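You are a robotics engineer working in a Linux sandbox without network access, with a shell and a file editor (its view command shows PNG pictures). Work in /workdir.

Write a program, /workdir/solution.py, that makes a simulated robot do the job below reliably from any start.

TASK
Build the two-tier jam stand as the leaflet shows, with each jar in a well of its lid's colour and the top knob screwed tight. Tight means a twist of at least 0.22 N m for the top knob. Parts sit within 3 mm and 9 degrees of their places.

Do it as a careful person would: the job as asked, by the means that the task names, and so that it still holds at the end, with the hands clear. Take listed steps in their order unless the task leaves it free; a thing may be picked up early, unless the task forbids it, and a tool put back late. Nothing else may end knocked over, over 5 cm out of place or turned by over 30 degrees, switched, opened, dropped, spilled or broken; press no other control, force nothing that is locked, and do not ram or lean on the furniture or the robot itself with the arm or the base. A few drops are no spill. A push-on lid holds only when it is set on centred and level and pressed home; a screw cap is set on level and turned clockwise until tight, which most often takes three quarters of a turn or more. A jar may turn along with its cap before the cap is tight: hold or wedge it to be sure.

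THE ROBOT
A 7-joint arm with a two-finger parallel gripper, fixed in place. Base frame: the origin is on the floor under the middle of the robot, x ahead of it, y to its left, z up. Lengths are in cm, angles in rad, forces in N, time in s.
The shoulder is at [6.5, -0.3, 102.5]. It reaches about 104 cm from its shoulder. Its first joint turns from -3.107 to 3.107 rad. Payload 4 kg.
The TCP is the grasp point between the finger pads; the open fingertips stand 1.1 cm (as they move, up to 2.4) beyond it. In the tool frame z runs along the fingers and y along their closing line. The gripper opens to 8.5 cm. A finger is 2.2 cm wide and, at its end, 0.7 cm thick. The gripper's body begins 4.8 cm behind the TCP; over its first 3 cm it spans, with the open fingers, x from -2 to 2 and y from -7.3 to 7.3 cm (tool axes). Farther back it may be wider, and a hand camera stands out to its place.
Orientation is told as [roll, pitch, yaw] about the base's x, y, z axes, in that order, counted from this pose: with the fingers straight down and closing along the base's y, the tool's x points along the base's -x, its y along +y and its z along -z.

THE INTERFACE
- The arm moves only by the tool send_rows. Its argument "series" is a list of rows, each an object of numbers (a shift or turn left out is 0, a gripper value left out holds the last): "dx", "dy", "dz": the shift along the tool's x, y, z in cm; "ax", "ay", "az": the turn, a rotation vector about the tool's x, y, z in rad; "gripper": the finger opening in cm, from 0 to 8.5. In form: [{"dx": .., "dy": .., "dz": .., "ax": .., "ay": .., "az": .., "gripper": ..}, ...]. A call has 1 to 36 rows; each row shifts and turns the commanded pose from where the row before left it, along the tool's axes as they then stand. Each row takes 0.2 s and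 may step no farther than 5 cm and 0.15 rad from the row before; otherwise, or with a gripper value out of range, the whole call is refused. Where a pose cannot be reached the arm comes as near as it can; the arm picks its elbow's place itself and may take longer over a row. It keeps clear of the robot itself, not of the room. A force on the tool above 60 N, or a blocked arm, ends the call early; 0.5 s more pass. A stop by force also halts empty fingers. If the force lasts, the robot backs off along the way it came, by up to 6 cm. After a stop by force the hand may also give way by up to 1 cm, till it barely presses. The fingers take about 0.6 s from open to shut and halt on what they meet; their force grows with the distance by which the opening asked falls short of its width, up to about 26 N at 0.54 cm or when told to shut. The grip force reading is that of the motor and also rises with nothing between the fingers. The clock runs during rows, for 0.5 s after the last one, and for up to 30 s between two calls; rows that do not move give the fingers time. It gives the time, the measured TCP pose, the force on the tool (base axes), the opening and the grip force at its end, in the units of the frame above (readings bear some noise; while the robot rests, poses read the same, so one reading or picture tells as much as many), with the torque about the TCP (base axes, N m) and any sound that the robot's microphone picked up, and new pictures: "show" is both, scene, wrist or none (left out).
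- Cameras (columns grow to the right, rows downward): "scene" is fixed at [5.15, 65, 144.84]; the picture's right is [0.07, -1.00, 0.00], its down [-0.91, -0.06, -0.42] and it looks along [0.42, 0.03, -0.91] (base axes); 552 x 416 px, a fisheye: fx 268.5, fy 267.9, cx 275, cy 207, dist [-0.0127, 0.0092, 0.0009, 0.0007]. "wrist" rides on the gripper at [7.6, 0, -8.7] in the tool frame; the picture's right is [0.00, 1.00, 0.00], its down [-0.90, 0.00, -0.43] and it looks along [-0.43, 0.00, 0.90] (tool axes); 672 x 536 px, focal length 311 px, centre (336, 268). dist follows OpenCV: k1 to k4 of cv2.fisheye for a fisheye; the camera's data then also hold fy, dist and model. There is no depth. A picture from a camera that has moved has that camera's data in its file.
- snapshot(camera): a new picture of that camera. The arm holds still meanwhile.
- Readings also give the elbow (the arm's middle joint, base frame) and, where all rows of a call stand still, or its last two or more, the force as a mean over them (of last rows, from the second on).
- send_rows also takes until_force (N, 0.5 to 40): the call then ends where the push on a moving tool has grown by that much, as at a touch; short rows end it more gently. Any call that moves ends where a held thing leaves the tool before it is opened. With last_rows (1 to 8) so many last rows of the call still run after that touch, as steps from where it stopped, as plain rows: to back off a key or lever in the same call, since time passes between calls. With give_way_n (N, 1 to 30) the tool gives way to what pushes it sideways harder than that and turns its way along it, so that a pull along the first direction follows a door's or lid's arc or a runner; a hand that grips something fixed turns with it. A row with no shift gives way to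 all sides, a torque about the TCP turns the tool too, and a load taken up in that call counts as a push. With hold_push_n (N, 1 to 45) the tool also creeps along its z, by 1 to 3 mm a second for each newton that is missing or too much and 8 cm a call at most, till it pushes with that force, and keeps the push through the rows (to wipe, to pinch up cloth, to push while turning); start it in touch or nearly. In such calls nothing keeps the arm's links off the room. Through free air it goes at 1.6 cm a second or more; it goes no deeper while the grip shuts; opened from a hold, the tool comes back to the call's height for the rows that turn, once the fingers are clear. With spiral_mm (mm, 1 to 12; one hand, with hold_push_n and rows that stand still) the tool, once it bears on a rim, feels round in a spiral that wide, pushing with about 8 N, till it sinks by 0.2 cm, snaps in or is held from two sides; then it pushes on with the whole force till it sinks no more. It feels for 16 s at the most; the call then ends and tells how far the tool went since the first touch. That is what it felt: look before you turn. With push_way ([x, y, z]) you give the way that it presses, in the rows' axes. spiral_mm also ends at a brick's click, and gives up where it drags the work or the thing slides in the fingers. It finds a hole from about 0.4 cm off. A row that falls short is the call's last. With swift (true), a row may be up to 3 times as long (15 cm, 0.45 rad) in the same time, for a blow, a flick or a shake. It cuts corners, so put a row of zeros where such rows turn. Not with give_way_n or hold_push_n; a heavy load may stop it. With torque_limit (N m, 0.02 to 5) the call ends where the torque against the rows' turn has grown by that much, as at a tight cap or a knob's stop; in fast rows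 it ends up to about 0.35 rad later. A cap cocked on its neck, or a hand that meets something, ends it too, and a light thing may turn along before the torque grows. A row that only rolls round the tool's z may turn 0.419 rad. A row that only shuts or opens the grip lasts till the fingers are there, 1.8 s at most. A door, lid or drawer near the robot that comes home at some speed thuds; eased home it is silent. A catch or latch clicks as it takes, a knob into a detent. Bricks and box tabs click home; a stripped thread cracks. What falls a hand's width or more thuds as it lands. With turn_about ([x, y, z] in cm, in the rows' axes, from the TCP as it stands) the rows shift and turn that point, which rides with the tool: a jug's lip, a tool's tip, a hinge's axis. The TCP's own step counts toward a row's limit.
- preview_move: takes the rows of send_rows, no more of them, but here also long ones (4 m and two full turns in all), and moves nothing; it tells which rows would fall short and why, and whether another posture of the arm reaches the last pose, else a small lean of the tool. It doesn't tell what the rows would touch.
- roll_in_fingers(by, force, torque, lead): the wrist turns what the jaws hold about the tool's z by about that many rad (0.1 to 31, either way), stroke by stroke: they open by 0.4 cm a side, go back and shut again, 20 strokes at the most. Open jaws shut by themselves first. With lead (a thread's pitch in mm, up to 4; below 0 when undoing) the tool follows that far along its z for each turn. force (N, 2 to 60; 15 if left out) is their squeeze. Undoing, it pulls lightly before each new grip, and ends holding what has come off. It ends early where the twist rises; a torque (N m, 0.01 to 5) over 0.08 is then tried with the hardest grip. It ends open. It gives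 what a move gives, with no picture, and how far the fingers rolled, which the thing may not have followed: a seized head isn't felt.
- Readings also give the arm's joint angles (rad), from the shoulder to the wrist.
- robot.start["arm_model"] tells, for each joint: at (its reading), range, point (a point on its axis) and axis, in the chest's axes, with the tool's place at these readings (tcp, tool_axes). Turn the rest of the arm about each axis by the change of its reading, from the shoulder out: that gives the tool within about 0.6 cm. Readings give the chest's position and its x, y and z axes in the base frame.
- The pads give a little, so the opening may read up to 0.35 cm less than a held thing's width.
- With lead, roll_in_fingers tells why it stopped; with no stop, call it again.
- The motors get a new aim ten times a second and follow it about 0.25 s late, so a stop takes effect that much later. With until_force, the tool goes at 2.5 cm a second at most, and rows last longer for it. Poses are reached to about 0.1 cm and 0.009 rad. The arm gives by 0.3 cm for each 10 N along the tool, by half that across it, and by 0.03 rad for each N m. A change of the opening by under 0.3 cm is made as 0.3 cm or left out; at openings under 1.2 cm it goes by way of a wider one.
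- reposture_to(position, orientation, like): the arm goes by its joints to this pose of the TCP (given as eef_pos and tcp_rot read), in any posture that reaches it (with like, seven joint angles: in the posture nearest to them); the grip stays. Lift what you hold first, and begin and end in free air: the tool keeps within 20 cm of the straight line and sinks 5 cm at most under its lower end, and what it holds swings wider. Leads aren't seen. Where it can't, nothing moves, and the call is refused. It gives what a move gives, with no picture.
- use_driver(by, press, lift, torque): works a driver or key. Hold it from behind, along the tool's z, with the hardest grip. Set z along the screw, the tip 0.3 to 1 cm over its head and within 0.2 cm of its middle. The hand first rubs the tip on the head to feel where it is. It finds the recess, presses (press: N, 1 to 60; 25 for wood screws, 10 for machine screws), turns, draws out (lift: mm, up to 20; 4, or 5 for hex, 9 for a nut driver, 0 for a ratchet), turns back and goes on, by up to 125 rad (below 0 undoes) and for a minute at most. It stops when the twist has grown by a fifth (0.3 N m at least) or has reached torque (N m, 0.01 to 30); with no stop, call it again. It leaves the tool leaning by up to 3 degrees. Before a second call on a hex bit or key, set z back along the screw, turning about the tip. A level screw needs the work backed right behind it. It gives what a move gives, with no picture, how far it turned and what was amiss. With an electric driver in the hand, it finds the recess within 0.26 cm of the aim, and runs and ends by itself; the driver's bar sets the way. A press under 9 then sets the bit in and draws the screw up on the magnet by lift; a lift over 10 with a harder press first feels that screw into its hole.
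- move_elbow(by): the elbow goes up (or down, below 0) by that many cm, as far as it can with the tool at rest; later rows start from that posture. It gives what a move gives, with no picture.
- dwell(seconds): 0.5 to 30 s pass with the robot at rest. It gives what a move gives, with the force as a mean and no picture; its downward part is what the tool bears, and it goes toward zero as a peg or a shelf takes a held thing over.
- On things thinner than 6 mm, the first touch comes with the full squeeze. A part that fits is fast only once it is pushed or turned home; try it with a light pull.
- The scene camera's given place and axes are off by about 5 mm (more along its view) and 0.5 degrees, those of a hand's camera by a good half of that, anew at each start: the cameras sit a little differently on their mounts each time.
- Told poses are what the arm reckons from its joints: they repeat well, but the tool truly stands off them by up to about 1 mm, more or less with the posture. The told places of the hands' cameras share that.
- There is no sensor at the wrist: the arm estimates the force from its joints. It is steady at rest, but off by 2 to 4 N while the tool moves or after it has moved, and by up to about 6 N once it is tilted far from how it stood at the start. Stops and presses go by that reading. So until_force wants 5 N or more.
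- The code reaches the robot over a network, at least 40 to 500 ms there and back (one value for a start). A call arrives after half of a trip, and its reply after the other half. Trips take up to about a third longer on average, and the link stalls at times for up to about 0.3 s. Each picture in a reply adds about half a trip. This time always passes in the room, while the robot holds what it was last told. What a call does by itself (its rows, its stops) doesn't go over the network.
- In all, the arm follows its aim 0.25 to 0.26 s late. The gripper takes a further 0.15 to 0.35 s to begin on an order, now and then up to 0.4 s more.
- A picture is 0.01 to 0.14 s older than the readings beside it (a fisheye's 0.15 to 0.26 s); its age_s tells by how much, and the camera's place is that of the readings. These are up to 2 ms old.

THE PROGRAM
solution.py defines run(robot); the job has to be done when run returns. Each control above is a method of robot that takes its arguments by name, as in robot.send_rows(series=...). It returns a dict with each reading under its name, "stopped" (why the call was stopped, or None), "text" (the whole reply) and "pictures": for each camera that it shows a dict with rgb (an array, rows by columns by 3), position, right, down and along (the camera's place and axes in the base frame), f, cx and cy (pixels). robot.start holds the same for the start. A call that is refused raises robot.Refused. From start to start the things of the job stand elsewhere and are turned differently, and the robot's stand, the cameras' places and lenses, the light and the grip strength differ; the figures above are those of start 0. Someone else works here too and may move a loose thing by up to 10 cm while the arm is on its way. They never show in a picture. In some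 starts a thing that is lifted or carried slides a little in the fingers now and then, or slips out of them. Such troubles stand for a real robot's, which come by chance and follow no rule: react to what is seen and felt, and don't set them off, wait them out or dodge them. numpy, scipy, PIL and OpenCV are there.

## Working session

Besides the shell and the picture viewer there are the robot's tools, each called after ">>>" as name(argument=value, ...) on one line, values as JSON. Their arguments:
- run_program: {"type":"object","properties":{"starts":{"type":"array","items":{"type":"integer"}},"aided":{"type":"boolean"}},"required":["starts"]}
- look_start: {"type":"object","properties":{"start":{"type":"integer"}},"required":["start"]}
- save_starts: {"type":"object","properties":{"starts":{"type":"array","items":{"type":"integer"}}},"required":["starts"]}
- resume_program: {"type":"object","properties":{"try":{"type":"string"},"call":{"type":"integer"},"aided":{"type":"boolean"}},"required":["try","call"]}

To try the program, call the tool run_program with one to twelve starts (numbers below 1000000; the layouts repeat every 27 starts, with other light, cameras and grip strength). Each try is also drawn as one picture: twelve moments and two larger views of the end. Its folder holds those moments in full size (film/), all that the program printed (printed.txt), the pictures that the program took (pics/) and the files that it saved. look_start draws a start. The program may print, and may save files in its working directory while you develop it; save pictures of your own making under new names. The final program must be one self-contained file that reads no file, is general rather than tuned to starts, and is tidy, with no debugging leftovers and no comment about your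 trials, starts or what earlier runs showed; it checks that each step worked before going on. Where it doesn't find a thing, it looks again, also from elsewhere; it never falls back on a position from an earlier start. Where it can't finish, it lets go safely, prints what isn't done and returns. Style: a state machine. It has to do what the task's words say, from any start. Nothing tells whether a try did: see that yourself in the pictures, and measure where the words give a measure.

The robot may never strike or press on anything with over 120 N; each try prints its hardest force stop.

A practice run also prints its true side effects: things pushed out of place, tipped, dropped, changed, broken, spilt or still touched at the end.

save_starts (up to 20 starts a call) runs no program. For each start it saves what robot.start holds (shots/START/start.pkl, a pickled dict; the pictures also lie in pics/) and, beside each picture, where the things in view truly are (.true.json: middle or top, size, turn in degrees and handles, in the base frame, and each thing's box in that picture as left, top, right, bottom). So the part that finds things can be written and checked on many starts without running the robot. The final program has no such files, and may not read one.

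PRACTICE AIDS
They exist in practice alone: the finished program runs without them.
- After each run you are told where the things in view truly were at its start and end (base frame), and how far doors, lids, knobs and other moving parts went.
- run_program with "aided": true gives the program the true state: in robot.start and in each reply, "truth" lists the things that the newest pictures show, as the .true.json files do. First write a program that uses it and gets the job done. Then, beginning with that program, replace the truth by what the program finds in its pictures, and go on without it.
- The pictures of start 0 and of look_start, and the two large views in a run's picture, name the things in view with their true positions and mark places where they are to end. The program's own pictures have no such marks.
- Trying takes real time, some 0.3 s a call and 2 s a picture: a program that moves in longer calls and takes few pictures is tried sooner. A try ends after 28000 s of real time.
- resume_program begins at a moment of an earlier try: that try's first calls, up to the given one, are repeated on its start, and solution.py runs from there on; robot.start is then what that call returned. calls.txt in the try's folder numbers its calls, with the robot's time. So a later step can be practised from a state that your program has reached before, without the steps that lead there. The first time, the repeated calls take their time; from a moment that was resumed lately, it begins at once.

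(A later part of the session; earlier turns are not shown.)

```bash
cd /workdir && ls -la . src dev && cat src/a_base.py src/b_parts.py
```

```text
.:
total 40
drwxr-xr-x  8 agent agent 4096 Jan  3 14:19 .
drwxr-xr-x 22 root  root  4096 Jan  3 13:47 ..
drwxr-xr-x  2 agent agent 4096 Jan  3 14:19 dev
drwxr-xr-x  2 agent agent 4096 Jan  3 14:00 pics
drwxr-xr-x 17 agent agent 4096 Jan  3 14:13 runs
drwxr-xr-x 29 agent agent 4096 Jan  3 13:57 shots
-rw-r--r--  1 agent agent 7087 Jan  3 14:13 solution.py
drwxr-xr-x  2 agent agent 4096 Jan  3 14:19 src
drwxr-xr-x  3 agent agent 4096 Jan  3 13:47 start0

dev:
total 40
drwxr-xr-x 2 agent agent 4096 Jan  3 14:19 .
drwxr-xr-x 8 agent agent 4096 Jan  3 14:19 ..
-rw-r--r-- 1 agent agent 4781 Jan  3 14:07 base.py
-rw-r--r-- 1 agent agent 1289 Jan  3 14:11 col.py
-rw-r--r-- 1 agent agent 1095 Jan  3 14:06 handgrid.py
-rw-r--r-- 1 agent agent  488 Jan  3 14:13 known.py
-rw-r--r-- 1 agent agent 1274 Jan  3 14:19 lib.py
-rw-r--r-- 1 agent agent  821 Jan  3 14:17 mont.py
-rw-r--r-- 1 agent agent  612 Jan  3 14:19 t_det.py

src:
total 40
drwxr-xr-x 2 agent agent  4096 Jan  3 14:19 .
drwxr-xr-x 8 agent agent  4096 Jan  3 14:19 ..
-rw-r--r-- 1 agent agent  3459 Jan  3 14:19 a_base.py
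-rw-r--r-- 1 agent agent  6369 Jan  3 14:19 b_parts.py
-rw-r--r-- 1 agent agent 17391 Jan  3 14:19 c_vision.py
"""Builds the two-tier jam stand of the leaflet.

The hand camera finds the parts by colour, locates them by fitting their outlines and
calibrates itself on them. A planner picks hand poses that are in reach and clear of
the other things. A state machine works through the leaflet's steps and checks each.
Lengths are in cm, angles in rad, all in the robot's base frame unless said otherwise.
"""
import cv2
import numpy as np
from scipy.spatial.transform import Rotation

UP = np.array([0.0, 0.0, 1.0])
TABLE = 74.0


# ---------------------------------------------------------------- geometry

def wrap(angle, period=2 * np.pi):
    return (angle + period / 2) % period - period / 2


def unit(v):
    return v / max(np.linalg.norm(v), 1e-9)


def way(angle):
    """The level unit vector at this angle."""
    return np.array([np.cos(angle), np.sin(angle), 0.0])


def apart(a, b):
    """The level distance between two points."""
    return float(np.hypot(a[0] - b[0], a[1] - b[1]))


def at_height(point, z):
    return np.array([point[0], point[1], z], float)


def rot(vector):
    return Rotation.from_rotvec(vector).as_matrix()


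def rotvec(matrix):
    return Rotation.from_matrix(matrix).as_rotvec()


def spin(axis, angle):
    """Rotations about a coordinate axis (0, 1 or 2), for one angle or an array of them."""
    angle = np.asarray(angle, float)
    i, j = (axis + 1) % 3, (axis + 2) % 3
    m = np.zeros(angle.shape + (3, 3))
    m[..., axis, axis] = 1
    m[..., i, i] = m[..., j, j] = np.cos(angle)
    m[..., j, i] = np.sin(angle)
    m[..., i, j] = -np.sin(angle)
    return m


# ---------------------------------------------------------------- the robot's build

SHOULDER = np.array([6.0, 0.0, 102.47])
UPPER_ARM, FOREARM, WRIST_TO_TCP = 42.1, 31.43, 30.95
JOINT_LIMITS = np.array([3.05, 2.2, 3.05, 2.53, 3.05, 2.04, 3.05])
FINGERS_DOWN = np.diag([-1.0, 1.0, -1.0])
OPEN = 8.5
CAMERA = np.array([7.6, 0.0, -8.7])


def azimuth(point):
    return float(np.arctan2(point[1] - SHOULDER[1], point[0] - SHOULDER[0]))


def radius(point):
    return apart(point, SHOULDER)


def polar(r, angle, z):
    return at_height(SHOULDER + r * way(angle), z)


def attitude(heading, tilt):
    """Tool axes with the camera on the heading's side and the fingers swung that way by tilt."""
    return spin(2, heading) @ spin(1, -np.asarray(tilt)) @ np.diag([1.0, -1.0, -1.0])


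def tool_pose(reply):
    turn = Rotation.from_euler("xyz", reply["tcp_rot"]).as_matrix()
    return np.array(reply["eef_pos"], float), turn @ FINGERS_DOWN


def fingertip(opening):
    """How far the fingertips stand beyond the TCP."""
    return np.sqrt(5.7 ** 2 - (opening / 2 - 0.65) ** 2) - 3.3


def box(xs, ys, zs):
    return np.array([[x, y, z] for x in xs for y in ys for z in zs], float)


def hand_hulls(opening):
    """Convex pieces of the hand that its camera sees, as corner points in the tool frame."""
    gap, tip = opening / 2, fingertip(opening)
    knuckle = box((-1.9, 1.9), (gap + 0.1, gap + 3.1), (tip - 4.7,))
    pad = np.vstack([box((-1.1, 1.1), (gap, gap + 0.85), (tip,)),
                     box((-1.1, 1.1), (gap, gap + 1.4), (tip - 1.9, tip - 3.8))])
    joint = np.vstack([box((-1.4, 1.4), (gap + 0.1, gap + 1.9), (tip - 3.5,)), knuckle])
    links = np.vstack([knuckle, box((-1.9, 1.9), (0.7, 7.3), (-7.0,))])
    right = [pad, joint, links]
    return right + [h * [1, -1, 1] for h in right] + [box((-2, 2), (-3.5, 3.5), (-4.8, -7.0))]


# ---------------------------------------------------------------- the parts

RED, ORANGE, PURPLE = "strawberry jar", "marmalade jar", "grape jar"
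FOOT, LARGE, SMALL = "foot", "large tier", "small tier"
BLACK, BRASS, GREEN = "black sleeve", "brass sleeve", "green sleeve"
WASHER, KNOB = "washer", "knob"
JARS, TIERS, SLEEVES = (RED, ORANGE, PURPLE), (LARGE, SMALL), (BLACK, BRASS, GREEN)

D = dict(jar_r=2.1, lid_z=3.0, foot_h=1.0, plate=0.6, hub=1.2, hole=0.55, well_in=2.25, well_out=2.6, well_top=1.3,
         big=8.7, little=4.9, post=0.5, shoulder=17.2, stud=0.4, tipr=0.3, black_r=1.2, black_b=0.8, brass_r=1.2, brass_b=0.8,
         green_r=1.2, green_b=0.8, wash_r=1.5, wash_b=0.45, knob_r=1.6, knob_t=1.2, knob_z=3.2, knob_n=2.0)
SIZE = {RED: (2.1, 4.2), ORANGE: (2.1, 4.2), PURPLE: (2.1, 4.2),
        FOOT: (7.2, 20.6), LARGE: (11.5, 2.8), SMALL: (7.8, 2.8),
        BLACK: (1.2, 2.0), BRASS: (1.2, 5.2), GREEN: (1.2, 3.4),
        WASHER: (1.5, 0.8), KNOB: (1.6, 3.6)}
COUNT = {kind: 4 if kind in JARS else 1 for kind in SIZE}


def wells(tier):
    """The middles of a tier's wells in its own frame, each with the jar that it takes."""
    if tier == LARGE:
        return [(D['big'] * way(k * np.pi / 4), (RED, ORANGE)[k % 2]) for k in range(8)]
    return [(D['little'] * way(k * np.pi / 2), PURPLE) for k in range(4)]


def line(a, b, count, weight):
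    """Edge samples (point, tangent, weight) along a straight edge."""
    a, b = np.asarray(a, float), np.asarray(b, float)
    s = (np.arange(count)[:, None] + 0.5) / count
    return np.hstack([a + s * (b - a), np.tile(np.append(unit(b - a), weight), (count, 1))])


def round_edges(eye, r, z0, z1, count, middle=(0, 0, 0), bore=False, crease=0.5, low=0.4, sides=0):
    """Edge samples of a cylinder or bore that are seen from eye, with their weights."""
    angle = (np.arange(count) + 0.5) * 2 * np.pi / count
    out = np.stack([np.cos(angle), np.sin(angle), 0 * angle], 1)
    to_eye = (eye - middle) * [1, 1, 0]
    wall_seen = (out @ to_eye > r) != bore
    if eye[2] < (z0 + z1) / 2:
        z0, z1 = z1, z0
    cap_seen = abs(eye[2] - z0) > abs(z1 - z0)
    found = []
    for z, weight in ((z1, np.where(wall_seen, crease if cap_seen else 1.0, float(cap_seen))),
                      (z0, low * wall_seen)):
        found.append(np.column_stack([middle + r * out + z * UP, np.cross(UP, out), weight]))
    distance = np.linalg.norm(to_eye)
    if sides and distance > r + 0.15 * abs(eye[2] - z1):
        for sign in (-1, 1):
            side = middle + r * way(np.arctan2(to_eye[1], to_eye[0]) + sign * np.arccos(r / distance))
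            found.append(line(side + z0 * UP, side + z1 * UP, sides, 1.0))
    found = np.vstack(found)
    return found[found[:, 6] > 0]


def square_edges(eye, half, z0, z1, count, rim=1.0, upright=1.0, crease=0.5):
    """Edge samples of the top and the upright edges of a square prism."""
    found = [np.zeros((0, 7))]
    for k in range(4):
        normal, onward = way(k * np.pi / 2), way((k + 1) * np.pi / 2)
        corner = half * (normal + onward)
        seen = int(eye @ normal > half), int(eye @ onward > half)
        if rim:
            found.append(line(half * (normal - 0.8 * onward) + z1 * UP, half * (normal + 0.8 * onward) + z1 * UP,
                              count, rim * (crease if seen[0] else 1.0)))
        if upright and any(seen):
            found.append(line(corner + z0 * UP, corner + z1 * UP, count, upright * (crease if all(seen) else 1.0)))
    return np.vstack(found)


def outline(kind, eye):
    """Edge samples of a part as seen from eye, all in the part's own frame."""
    r, height = SIZE[kind]
    if kind in JARS:
        found = [round_edges(eye, D['jar_r'], D['lid_z'], height - 0.05, 48, crease=0, low=0.3, sides=3)]
    elif kind in SLEEVES:
        n = kind.split()[0]
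        found = [round_edges(eye, D[n + '_r'], 0, height, 32, low=0.3, sides=int(2 * height)),
                 round_edges(eye, D[n + '_b'], 0, height, 24, bore=True, crease=1, low=0)]
    elif kind == WASHER:
        found = [round_edges(eye, D['wash_r'], 0, height, 40, crease=1, low=0),
                 round_edges(eye, D['wash_b'], 0, height, 12, bore=True, crease=1, low=0)]
    elif kind == KNOB:
        found = [round_edges(eye, D['knob_r'], D['knob_n'], D['knob_z'], 40, crease=0, low=0.5, sides=3),
                 round_edges(eye, D['knob_t'], 0, height, 20, crease=1, low=0) * [1, 1, 1, 1, 1, 1, 0.5]]
    elif kind in TIERS:
        found = [round_edges(eye, r, 0, D['plate'], 72, crease=0.3, low=0),
                 square_edges(eye, D['hub'], D['plate'], height, 5, upright=0.5),
                 square_edges(eye, D['hole'], 0, height, 2, upright=0, crease=1)]
        for middle, _ in wells(kind):
            found.append(round_edges(eye, D['well_out'], D['plate'], D['well_top'], 20, middle, crease=0))
            found.append(round_edges(eye, D['well_in'], D['plate'], D['well_top'], 20, middle, bore=True, crease=0))
    else:
        found = [round_edges(eye, r, 0, D['foot_h'], 72, crease=0, low=0.3),
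                 round_edges(eye, D['stud'], D['shoulder'] + 0.5, height - 0.2, 12, crease=0, low=0, sides=8),
                 round_edges(eye, D['tipr'], 0, height, 12, crease=1, low=0)]
    return np.vstack(found)


class Thing:
    """A part and its pose: the middle of its underside, and its axes."""

    def __init__(self, kind, origin, axes=None, score=0.0):
        self.kind, self.score = kind, score
        self.origin = np.array(origin, float)
        self.axes = np.eye(3) if axes is None else np.array(axes, float)
        self.radius, self.height = SIZE[kind]

    def copy(self):
        return Thing(self.kind, self.origin, self.axes, self.score)

    def point(self, local):
        return self.origin + np.asarray(local, float) @ self.axes.T

    @property
    def middle(self):
        return self.point(self.height / 2 * UP)

    @property
    def yaw(self):
        return float(np.arctan2(self.axes[1, 0], self.axes[0, 0]))

    @property
    def lean(self):
        return float(np.arccos(np.clip(self.axes[2, 2], -1, 1)))

    def edges(self, eye):
        """Points, tangents and weights of the edges that are seen from eye."""
        found = outline(self.kind, (eye - self.origin) @ self.axes)
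        return self.point(found[:, :3]), found[:, 3:6] @ self.axes.T, found[:, 6]
```

```bash
cd /workdir && cat src/c_vision.py && cat dev/lib.py dev/t_det.py dev/known.py
```

```text
# ---------------------------------------------------------------- seeing

def sample(image, uv):
    """Values of an image at an array of pixel places."""
    flat = np.asarray(uv, np.float32).reshape(-1, 2)
    size = len(flat)
    grid = np.resize(flat, (size // 1000 + 1, 1000, 2))
    values = cv2.remap(image, grid, None, cv2.INTER_LINEAR, borderMode=cv2.BORDER_REPLICATE)
    return values.reshape((-1,) + image.shape[2:])[:size].reshape(np.shape(uv)[:-1] + image.shape[2:])


def blur(image, sigma):
    return cv2.GaussianBlur(image, (0, 0), sigma)


def ramp(x, low, high):
    """0 at low, 1 at high."""
    return np.clip((x - low) / (high - low), 0, 1)


class Mount:
    """What is learnt about the hand camera: its offset from the told pose, and its colour cast."""

    def __init__(self):
        self.offset = np.zeros(6)
        self.cast = np.array([1.04, 1.0, 0.9], np.float32)


class View:
    """A picture of the hand camera with its geometry, colours and edges."""

    def __init__(self, reply, mount):
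        picture = reply["pictures"]["wrist"]
        self.mount = mount
        self.tcp, self.tool = tool_pose(reply)
        self.opening = float(reply["grip_width"])
        self.told_eye = np.array(picture["position"], float)
        self.told_axes = np.array([picture["right"], picture["down"], picture["along"]], float)
        self.focal, self.centre = picture["f"], np.array([picture["cx"], picture["cy"]], float)
        self.rgb = np.asarray(picture["rgb"], np.float32)
        smooth = blur(self.rgb, 0.8)
        gain = 1 / (blur(self.rgb.mean(2), 4) + 20)[..., None]
        self.gx = cv2.Sobel(smooth, cv2.CV_32F, 1, 0, scale=1 / 8) * gain
        self.gy = cv2.Sobel(smooth, cv2.CV_32F, 0, 1, scale=1 / 8) * gain
        xx, yy, xy = (self.gx ** 2).sum(2), (self.gy ** 2).sum(2), (self.gx * self.gy).sum(2)
        self.grain = np.dstack([xx - yy, 2 * xy]) / (xx + yy + 0.1 ** 2)[..., None]
        self.update()

    def update(self):
        """Takes over the mount's calibration."""
        self.eye = self.told_eye + self.mount.offset[:3] @ self.told_axes
        self.axes = rot(self.mount.offset[3:]).T @ self.told_axes
        hidden = np.zeros(self.rgb.shape[:2], np.uint8)
        for corners in hand_hulls(self.opening):
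            uv = self.project(self.tcp + corners @ self.tool.T)
            cv2.fillConvexPoly(hidden, cv2.convexHull(np.round(uv).astype(np.int32)), 1)
        hidden[[0, -1]] = hidden[:, [0, -1]] = 1
        margin = 7 if self.mount.offset.any() else 25
        self.clear = (1 - cv2.dilate(hidden, np.ones((margin, margin), np.uint8))).astype(np.float32)
        balanced = blur(self.rgb, 0.8) / self.mount.cast
        grey = self.grey_pixels(balanced)
        self.level = float(np.median(grey.mean(1))) if len(grey) > 300 else 140.0
        self.colour = balanced / self.level

    def grey_pixels(self, image):
        pixels = image[::4, ::4][self.clear[::4, ::4] > 0]
        return pixels[(pixels.min(1) > 0.8 * pixels.max(1)) & (pixels.max(1) > 75)]

    def project(self, points):
        local = (np.asarray(points) - self.eye) @ self.axes.T
        return self.centre + self.focal * local[..., :2] / np.maximum(local[..., 2:], 0.5)

    def on_level(self, uv, z):
        """Where the rays through these pixels meet a level plane."""
        flat = (np.asarray(uv, float) - self.centre) / self.focal
        rays = flat @ self.axes[:2] + self.axes[2]
        return self.eye + rays * (z - self.eye[2]) / np.minimum(rays[..., 2:], -0.05)

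    def shows(self, points):
        return sample(self.clear, self.project(points)) > 0.99

    def scale(self, point):
        """Pixels for each cm at this point."""
        return self.focal / max((point - self.eye) @ self.axes[2], 1.0)

    def trace(self, thing):
        """A thing's edges in this picture: points, pixels, pixel normals and weights."""
        points, tangents, weights = thing.edges(self.eye)
        uv = self.project(points)
        step = self.project(points + 0.01 * tangents) - uv
        normals = step[:, ::-1] * [1, -1] / np.maximum(np.linalg.norm(step, axis=1, keepdims=True), 1e-9)
        return points, uv, normals, weights

    def match(self, uv, normals, weights, shifts):
        """How well edges run along an outline (-1 to 1), for each shift of it."""
        double = np.stack([normals[:, 0] ** 2 - normals[:, 1] ** 2, 2 * normals[:, 0] * normals[:, 1]], 1)
        places = uv + shifts[:, None]
        seen = sample(self.clear, places) * weights
        agreement = (sample(self.grain, places) * double).sum(-1)
        return (agreement * seen).sum(1) / np.maximum(seen.sum(1), 0.5 * weights.sum())

    def support(self, thing):
        return float(self.match(*self.trace(thing)[1:], np.zeros((1, 2)))[0])

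    def slide(self, thing, reach):
        """Shifts a thing on its level, by up to reach, to where its outline matches best."""
        _, uv, normals, weights = self.trace(thing)
        keep = slice(None, None, len(uv) // 130 + 1)
        anchor = thing.point(UP * min(thing.height, 3.0))
        span = min(reach * self.scale(anchor), 45)
        steps = np.linspace(-span, span, 2 * int(span / 1.4) + 3)
        shifts = np.stack(np.meshgrid(steps, steps), -1).reshape(-1, 2)
        scores = self.match(uv[keep], normals[keep], weights[keep], shifts)
        best = int(np.argmax(scores))
        thing.origin = thing.origin + self.on_level(self.project(anchor) + shifts[best], anchor[2]) - anchor
        return float(scores[best])

    def measure(self, thing, reach):
        """Finds the picture's edges near a thing's outline.

        Gives the outline's points, their gaps to the edges in pixels, the gaps' gradients
        with respect to a shift of the points, and weights.
        """
        points, uv, normals, weights = self.trace(thing)
        steps = np.arange(-reach - 0.5, reach + 0.6, 0.5)
        places = uv[:, None] + steps[:, None] * normals[:, None]
        across = sample(self.gx, places) * normals[:, None, :1] + sample(self.gy, places) * normals[:, None, 1:]
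        strength = np.linalg.norm(across, axis=2)
        left, mid, right = strength[:, :-2], strength[:, 1:-1], strength[:, 2:]
        peaks = (mid >= left) * (mid > right) * np.sqrt(mid) * np.exp(-0.5 * (steps[1:-1] / reach) ** 2)
        pick = np.arange(len(uv)), peaks.argmax(1)
        left, mid, right = left[pick], mid[pick], right[pick]
        gaps = steps[1:-1][pick[1]] + 0.25 * (right - left) / np.maximum(2 * mid - left - right, 1e-6)
        weights = weights * (peaks[pick] > 0) * ramp(mid, 0.04, 0.16) * (sample(self.clear, uv) > 0.99)
        depth = np.maximum((points - self.eye) @ self.axes[2], 0.5)
        inward = -(normals * (uv - self.centre)).sum(1) / self.focal
        gradients = np.column_stack([normals, inward]) @ self.axes * (self.focal / depth)[:, None]
        keep = weights > 0
        return points[keep], gaps[keep], gradients[keep], weights[keep]


def on_table(thing):
    """The ways in which a thing at rest can move: rows of (shift, turn), each one standard deviation."""
    turns = thing.kind in TIERS or thing.lean > 0.5
    return np.diag([2.0, 2.0, 0, 0, 0, 0.3 * turns])


def adjust(sightings, freedom=on_table, mount=None, reaches=(3, 2, 2, 1.5)):
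    """Fits things to the pictures that show them; sightings is a list of (thing, views).

    With a mount, the camera's offset is fitted along with them.
    """
    views = list({id(v): v for _, seen in sightings for v in seen}.values())
    ways = [freedom(thing) for thing, _ in sightings]
    mount_ways = np.diag([0.4] * 3 + [0.008] * 3)
    total = np.zeros(6 * len(sightings) + 6)
    if mount:
        total[-6:] = mount.offset / np.diag(mount_ways)
    for reach in reaches:
        normal, right = np.eye(len(total)), -total
        for i, (thing, seen) in enumerate(sightings):
            slots = np.r_[6 * i:6 * i + 6, -6:0]
            for view in seen:
                points, gaps, gradients, weights = view.measure(thing, reach)
                own = np.hstack([gradients, np.cross(points - thing.middle, gradients)]) @ ways[i].T
                camera = -np.hstack([gradients @ view.told_axes.T,
                                     np.cross(points - view.eye, gradients) @ view.axes.T]) @ mount_ways
                rows = np.hstack([own, camera * bool(mount)])
                weights = weights / (1 + (gaps / (0.4 * reach)) ** 2) * min(1.0, 60 / max(weights.sum(), 1))
                normal[np.ix_(slots, slots)] += rows.T @ (rows * weights[:, None])
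                right[slots] += rows.T @ (gaps * weights)
        change = np.linalg.solve(normal, right)
        total = total + change
        for i, (thing, _) in enumerate(sightings):
            step, middle = change[6 * i:6 * i + 6] @ ways[i], thing.middle
            thing.axes = rot(step[3:]) @ thing.axes
            thing.origin = middle + step[:3] - thing.axes[:, 2] * thing.height / 2
        if mount:
            mount.offset = total[-6:] @ mount_ways
            for view in views:
                view.update()


def tints(colour):
    """How much (0 to 1) each white-balanced colour looks like each material."""
    hsv = cv2.cvtColor(np.asarray(colour, np.float32).reshape(-1, 1, 3), cv2.COLOR_RGB2HSV)
    hue, saturation, value = np.moveaxis(hsv.reshape(np.shape(colour)), -1, 0)

    def near(middle, width):
        return ramp(abs(wrap(hue - middle, 360)), width + 8, width)

    return {RED: near(0, 9) * ramp(saturation, 0.15, 0.4) * ramp(value, 0.15, 0.3),
            ORANGE: near(29, 12) * ramp(saturation, 0.2, 0.75) * ramp(value, 0.4, 0.8),
            PURPLE: near(285, 38) * ramp(saturation, 0.12, 0.35) * ramp(value, 0.06, 0.14),
            GREEN: near(125, 55) * ramp(saturation, 0.15, 0.35),
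            "wood": near(35, 15) * ramp(saturation, 0.25, 0.4) * ramp(value, 0.2, 0.4),
            "table": (ramp(saturation, 0.25, 0.15) + near(35, 20) * ramp(saturation + 0.6 * value, 0.85, 0.7)).clip(0, 1)
            * ramp(value, 0.14, 0.24) * ramp(value, 1.35, 1.22)}


def disc_colours(view, thing, radii, z, count=16):
    """Colours on circles about a thing's axis, where they are in view."""
    points = thing.point([r * way(a) + z * UP for r in radii for a in np.arange(count) * 2 * np.pi / count])
    return sample(view.colour, view.project(points))[view.shows(points)]


def surroundings(view, thing):
    """Colours just outside a thing's silhouette."""
    height = D['foot_h'] if thing.kind == FOOT else thing.height
    ends = view.project(thing.point([0 * UP, height * UP]))
    rim = view.project(thing.point([(thing.radius + 0.9) * way(a) + z * UP
                                    for z in (0, height) for a in np.arange(20) * np.pi / 10]))
    along = ends[1] - ends[0]
    outer = np.append((rim[:20] - ends[0]) @ along <= 0, (rim[20:] - ends[1]) @ along >= 0)
    rim = rim[outer & (sample(view.clear, rim) > 0.99)]
    return sample(view.colour, rim)


def likeness(view, thing):
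    """How well (0 to 1) the colours at a thing's place suit its kind."""
    kind, r, height = thing.kind, thing.radius, thing.height
    radii = {FOOT: (4, 6), LARGE: (3, 5), SMALL: (6.8,), KNOB: (0.4, 0.9, 1.4), WASHER: (0.8, 1.1)}
    radii = radii.get(kind, (0.8, 1.6) if kind in JARS else (1.0,))
    top = disc_colours(view, thing, radii, height if r < 5 else D['plate'])
    around = surroundings(view, thing)
    if len(top) < 8 * len(radii) or len(around) < 6:
        return 0.0
    on_grey = tints(around)["table"]
    ground = np.median(around[on_grey > 0.5], 0) if (on_grey > 0.5).sum() > 2 else np.median(around, 0)
    relative = np.median(top, 0) / np.maximum(ground, 0.02)
    light, blue = relative.mean(), relative[2] / max(relative[0], 0.01)
    green = relative[1] / max(relative[0], relative[2], 0.01)
    bore = disc_colours(view, thing, (0.1 if kind == WASHER else 0.4,), height, 6)
    hollow = 1 - np.median(bore.mean(1)) / max(np.median(top.mean(1)), 0.02) if len(bore) else 0.0
    shiny = ramp(light, 1.1, 1.3) * ramp(blue, 0.98, 0.9)
    brassy = max(ramp(blue, 0.75, 0.5), shiny) * ramp(green, 1.15, 1.02) * ramp(relative[1] / max(relative[0], 0.01), 0.3, 0.42)
    if kind in JARS:
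        fit = ramp(tints(top)[kind].mean(), 0.05, 0.45) * ramp(blue if kind == ORANGE else 0, 0.85, 0.7)
    elif kind in TIERS:
        rings = [thing.point(middle + 2.42 * way(a) + D['well_top'] * UP) for middle, jar in wells(kind)
                 if jar != ORANGE for a in range(6)]
        painted = tints(sample(view.colour, view.project(rings)))[wells(kind)[0][1]]
        fit = ramp(tints(top)["wood"].mean(), 0.1, 0.4) * ramp(painted.mean(), 0.1, 0.4)
    elif kind in (FOOT, BLACK):
        fit = ramp(light, 0.85, 0.65) * ramp(green, 1.35, 1.15) * ramp(blue, 0.5, 0.7) * ramp(blue, 2.2, 1.7)
    elif kind == GREEN:
        fit = ramp(green, 1.1, 1.3)
    elif kind == WASHER:
        fit = ramp(light, 1.05, 1.2) * ramp(hollow, 0.1, 0.25) * ramp(blue, 0.55, 0.7)
    elif kind == BRASS:
        fit = brassy * ramp(hollow, 0.1, 0.4)
    else:
        fit = brassy
    return float(fit * ramp(on_grey.mean(), 0.15, 0.4))


def rate(view, thing):
    """The evidence (0 to 1) that a picture gives for a thing at its place."""
    return max(view.support(thing), 0.0) * likeness(view, thing)


class Chart:
    """A picture redrawn on a level plane, for finding blobs of known size."""
    CELL = 0.3

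    def __init__(self, view, z):
        height = view.eye[2] - z
        ahead = view.on_level(view.centre, z) - view.eye
        middle = view.eye + ahead * min(1.0, 0.8 * height / max(np.hypot(*ahead[:2]), 1e-6))
        steps = np.arange(-1.3 * height - 4, 1.3 * height + 4, self.CELL)
        x, y = np.meshgrid(middle[0] + steps, middle[1] + steps)
        self.points = np.dstack([x, y, np.full_like(x, z)])
        uv = view.project(self.points)
        self.colour, self.clear = sample(view.colour, uv), sample(view.clear, uv)

    def blobs(self, image, r, floor, most):
        """The places where image is higher in a disc of radius r than round it."""
        inner, outer = (blur(image * self.clear, s / self.CELL) / (blur(self.clear, s / self.CELL) + 0.02)
                        for s in (0.5 * r, 1.1 * r))
        response = (inner - outer) * (self.clear > 0.99)
        size = 2 * int(r / self.CELL) + 1
        peaks = (response > floor) & (response >= cv2.dilate(response, np.ones((size, size), np.uint8)))
        return self.points[peaks][np.argsort(-response[peaks])[:most]]

    def seeds(self):
        """Places worth a closer look, with the kinds that each might be."""
        tint = tints(self.colour)
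        shade = np.log(self.colour[..., 2] + 0.15)
        small = SLEEVES + (KNOB,)
        table = blur(tint["table"] * self.clear, 3 / self.CELL) / (blur(self.clear, 3 / self.CELL) + 0.02)
        searches = [(tint[kind], 2.2, 0.1, 8, (kind,)) for kind in JARS]
        searches += [(-shade * (table > 0.2), 1.4, 0.08, 30, small),
                     (np.log(self.colour[..., 0] + 0.15) * (table > 0.2), 1.5, 0.04, 25, (WASHER, KNOB, BRASS)),
                     (-self.colour[..., 0] * (blur(tint["wood"], 3 / self.CELL) > 0.35), 1.5, 0.06, 6, TIERS),
                     (-shade, 7.0, 0.1, 6, (FOOT,))]
        return [(point, kinds) for image, r, floor, most, kinds in searches
                for point in self.blobs(image, r, floor, most)]


def turn_to_wells(view, tier):
    """Turns a tier so that its wells lie on the coloured rings of the picture."""
    middle, jar = wells(tier.kind)[0]
    rings = np.array([spin(2, k * np.pi / 2) @ (middle + 2.42 * way(a)) + D['well_top'] * UP
                      for k in range(4) for a in np.arange(12) * np.pi / 6])
    yaws = np.arange(45) * np.pi / 90
    points = tier.origin + np.einsum("yij,pj->ypi", spin(2, yaws), rings)
    painted = tints(sample(view.colour, view.project(points)))[jar] * view.shows(points)
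    tier.axes = spin(2, yaws[np.argmax(painted.sum(1))])


def locate(view, thing, reach):
    """Moves a thing to where a picture shows it, within reach of its place, and rates it there."""
    if thing.kind in TIERS:
        turn_to_wells(view, thing)
        view.slide(thing, reach)
        turn_to_wells(view, thing)
    thing.score = 0.0
    if view.slide(thing, reach) > 0.2 and likeness(view, thing) > 0.05:
        adjust([(thing, [view])], reaches=(3, 2, 1.5))
        thing.score = rate(view, thing)
    return thing.score


def detect(view, wanted=tuple(SIZE)):
    """The wanted kinds of parts that stand on the table in a picture."""
    found = []
    for point, kinds in Chart(view, TABLE + 2.5).seeds():
        for kind in set(kinds) & set(wanted):
            blob_height = D['foot_h'] if kind == FOOT else SIZE[kind][1] * (0.8 if kind in JARS + (WASHER,) else 0.6)
            thing = Thing(kind, at_height(view.on_level(view.project(point), TABLE + blob_height), TABLE))
            if locate(view, thing, 2.0 if kind == FOOT else 1.2) > 0.25:
                found.append(thing)
    return best_apart(found)


def best_apart(things):
    """Of things that claim the same place, keeps the best rated."""
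    kept = []
    for thing in sorted(things, key=lambda t: -t.score * t.radius ** 0.25):
        if all(apart(thing.middle, k.middle) > 0.75 * (thing.radius + k.radius) for k in kept):
            kept.append(thing)
    return kept
import pickle,json,glob,time,sys
for f in sorted(glob.glob('/workdir/src/[a-z]_*.py')): exec(compile(open(f).read(),f,'exec'))
def truth(s): return json.load(open(f'/workdir/shots/{s%27}/pics/000_scene.true.json'))['things']
TN={'jam stand foot':FOOT,'large tier':LARGE,'small tier':SMALL,'strawberry jam jar':RED,'marmalade jar':ORANGE,'grape jelly jar':PURPLE,'short black sleeve':BLACK,'long brass sleeve':BRASS,'green sleeve':GREEN,'thick washer':WASHER,'top knob':KNOB}
def draw(v,things,k=1,gam=.75,label=True):
    im=cv2.resize(((v.rgb/255)**gam*255).astype(np.uint8)[:,:,::-1],None,fx=k,fy=k,interpolation=cv2.INTER_CUBIC)
    for t in things:
        _,uv,n,w=v.trace(t)
        for (x,y),ok in zip(uv,sample(v.clear,uv)): 
            if abs(x)<2000 and abs(y)<2000: cv2.circle(im,(int(round((x+.5)*k-.5)),int(round((y+.5)*k-.5))),0 if k<3 else 1,(0,255,0) if ok>.99 else (255,0,255),-1)
        if label:
            x,y=v.project(t.middle)*k
            if abs(x)<5000 and abs(y)<5000: cv2.putText(im,f'{t.kind[:3]}{t.score:.2f}',(int(x)+12,int(y)),0,.4,(255,255,0),1)
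    return im
def learn_cast(views,m):
    g=np.median(np.vstack([v.grey_pixels(v.rgb/m.cast)*m.cast for v in views]),0); m.cast=(g/g.mean()).astype(np.float32)
    for v in views: v.update()
exec(open('/workdir/dev/lib.py').read())
for s in (2,7,10,13,15,19):
    m=Mount(); V=[View(x,m) for x in pickle.load(open(f'runs/009_start{s}/shots.pkl','rb'))]; learn_cast(V,m)
    t0=time.time(); Dt=[detect(v) for v in V]; dt=time.time()-t0
    cl=[]
    for i,d in enumerate(Dt):
        for t in d:
            for c in cl:
                if c[0].kind==t.kind and apart(c[0].origin,t.origin)<2: c.append(t); break
            else: cl.append([t])
    print('start',s,round(dt,1),'s',m.cast)
    for k in SIZE: print('  ',k,' | '.join(' '.join(f'{t.score:.2f}'[1:] for t in c) for c in cl if c[0].kind==k))
KNOWN={546: {'washer': [16.6, 65.4], 'green': [23.5, 60.3], 'black': [16.1, 57.3], 'knob': [28.8, 52.7], 'brass': [50.6, 39.4]}, 457: {'washer': [-3.9, 64.1], 'brass': [3.0, 58.9], 'green': [12.6, 57.9], 'black': [-1.6, 52.3], 'knob': [33.5, 49.7]}, 475: {'washer': [11.8, 43.5], 'brass': [17.8, 33.6], 'green': [26.1, 28.5], 'black': [40.8, 32.5], 'knob': [45.7, 28.9]}, 286: {'washer': [6.1, 66.4], 'green': [12.6, 79.1], 'black': [8.5, 58], 'knob': [17.5, 54.7], 'brass': [38.5, 43]}}
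```

```bash
cd /workdir && cat dev/base.py; ls runs
```

```text
import numpy as np, cv2, pickle
from scipy.spatial.transform import Rotation as Rot
R0=np.diag([-1.,1,-1])
def rot_of(rpy): return Rot.from_euler('xyz',rpy).as_matrix()@R0
def rays(p,uv):
    uv=np.atleast_2d(np.array(uv,float))
    x=(uv[:,0]-p['cx'])/p['f']; y=(uv[:,1]-p['cy'])/p.get('fy',p['f'])
    if p.get('model')=='fisheye':
        td=np.hypot(x,y); t=td.copy(); k=p['dist']
        for _ in range(8): t=td/(1+k[0]*t**2+k[1]*t**4+k[2]*t**6+k[3]*t**8)
        s=np.sin(t)/np.maximum(td,1e-9); d=np.stack([x*s,y*s,np.cos(t)],1)
    else: d=np.stack([x,y,np.ones_like(x)],1)
    return d@np.array([p['right'],p['down'],p['along']])
def onz(p,uv,z):
    d=rays(p,uv); o=np.array(p['position']); return o+d*((z-o[2])/d[:,2])[:,None]
class Arm:
    def __init__(s,robot):
        s.r=robot; s.last=robot.start; s.p=np.array(robot.start['eef_pos'],float); s.R=rot_of(robot.start['tcp_rot'])
    def sync(s):
        s.p=np.array(s.last['eef_pos'],float); s.R=rot_of(s.last['tcp_rot'])
    def go(s,p,R=None,grip=None,step=4.5,show=None,**kw):
        s.sync()
        p=np.array(p,float); R=s.R if R is None else R
        rv=Rot.from_matrix(s.R.T@R).as_rotvec()
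        n=int(max(1,np.ceil(np.linalg.norm(p-s.p)/step),np.ceil(np.linalg.norm(rv)/0.14)))
        rows=[];Rc=s.R.copy()
        for i in range(n):
            d=Rc.T@(p-s.p)/n; a=rv/n
            row=dict(dx=d[0],dy=d[1],dz=d[2],ax=a[0],ay=a[1],az=a[2])
            row={k:float(v) for k,v in row.items()}
            if grip is not None: row['gripper']=grip
            rows.append(row); Rc=Rc@Rot.from_rotvec(a).as_matrix()
        while rows:
            k=dict(kw)
            if show and len(rows)<=36: k['show']=show
            s.last=s.r.send_rows(series=rows[:36],**k); rows=rows[36:]
            if s.last['stopped']: print('STOP',s.last['stopped']); break
        return s.last
CAMP=np.array([7.6,0,-8.7]); 
def look_pose(target,dist,yaw,tilt):
    """camera looks at the target; tilt = angle of the view from straight down toward yaw"""
    pitch=-(tilt-np.arcsin(0.4294))
    R=rot_of([0,pitch,yaw]); al=R@np.array([-0.4294,0,0.9032])
    return np.array(target)-al*dist-R@CAMP,R
def ht(h,t):
    z=np.array([np.sin(t)*np.cos(h),np.sin(t)*np.sin(h),-np.cos(t)]); x=np.array([np.cos(t)*np.cos(h),np.cos(t)*np.sin(h),np.sin(t)])
    return np.stack([x,np.cross(z,x),z],1)
def brief(r,tag=''):
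    print(tag,r['eef_pos'],r['tcp_rot'],'q',r['joint angles'],'el',r['elbow'],'F',r['contact_force'],'M',r['moment'],'g',r['grip_width'],r['stopped'],[l for l in r['text'].split('\n') if 'reach' in l or 'sound' in l])
SH=np.array([6.,0,102.47]); LU,LF,LT=42.1,31.43,30.95
def Rz(a): return Rot.from_euler('z',a).as_matrix()
def Ry(a): return Rot.from_euler('y',a).as_matrix()
def wrap(a): return (a+np.pi)%(2*np.pi)-np.pi
def ik(p,R,sw=0.,flip=False):
    W=np.array(p)-LT*R[:,2]-SH; d=np.linalg.norm(W)
    if d>LU+LF or d<LU-LF: return None
    u=W/d; up=np.array([0,0,1.])-u*u[2]; up/=np.linalg.norm(up); side=np.cross(up,u)
    ca=(LU**2+d*d-LF**2)/(2*LU*d); E=LU*(ca*u+np.sqrt(1-ca*ca)*(np.cos(sw)*up+np.sin(sw)*side))
    q1=np.arctan2(E[1],E[0]); q2=np.arccos(E[2]/LU); A=Rz(q1)@Ry(q2)
    f=A.T@(W-E)/LF; q4=np.arccos(f[2]); q3=-np.arctan2(f[1],f[0]); A=A@Rz(-q3)@Ry(q4)
    M=A.T@R; q6=np.arccos(M[2,2]); q5=-np.arctan2(M[1,2],M[0,2])
    if flip: q6=-q6; q5=wrap(q5+np.pi)
    N=(Rz(-q5)@Ry(q6)).T@M; q7=wrap(np.pi-np.arctan2(N[1,0],N[0,0]))
    return np.array([q1,q2,q3,q4,q5,q6,q7])
def rpy_of(R): return [float(v) for v in Rot.from_matrix(R@R0).as_euler('xyz')]
def brief(r,tag=''):
    print(tag,np.round(r['eef_pos'],1),'q',np.round(r['joint angles'],2),r['stopped'] or '',[l[-60:] for l in r['text'].split('\n') if 'reach' in l] or '')
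def repost(a,p,R,sw=0,flip=False):
    a.last=a.r.reposture_to(position=[float(v) for v in p],orientation=rpy_of(R),like=[float(v) for v in ik(p,R,sw,flip)]); return a.last
def proj(p,X):
    c=(np.atleast_2d(X)-np.array(p['position']))@np.array([p['right'],p['down'],p['along']]).T
    if p.get('model')=='fisheye':
        r=np.hypot(c[:,0],c[:,1]); t=np.arctan2(r,c[:,2]); k=p['dist']
        s=t*(1+k[0]*t**2+k[1]*t**4+k[2]*t**6+k[3]*t**8)/np.maximum(r,1e-9)
    else: s=1/c[:,2]
    return np.stack([p['cx']+p['f']*c[:,0]*s,p['cy']+p.get('fy',p['f'])*c[:,1]*s],1)
CAMR=np.array([[0,1.,0],[-0.9032,0,-0.4294],[-0.4294,0,0.9032]])
def view(target,dist,h,t,up=0.):
    """tool pose whose camera has the target at dist, `up` rad above the picture's middle"""
    R=ht(h,t); d=R@(np.cos(up)*CAMR[2]-np.sin(up)*CAMR[1])
    return np.array(target)-d*dist-R@CAMP,R
def azim(p): return np.arctan2(p[1],p[0]-6)
def snap(a,p,R,joint=True,**k):
    if joint: repost(a,p,R,**k)
    else: a.go(p,R)
    a.last=a.r.send_rows(series=[{}],show='wrist'); return a.last
003_start4
004_start0
005_start1
006_start1
007_start1
008_start0
009_start10
009_start13
009_start15
009_start19
009_start2
009_start7
010_start0
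010_start15
010_start7
```

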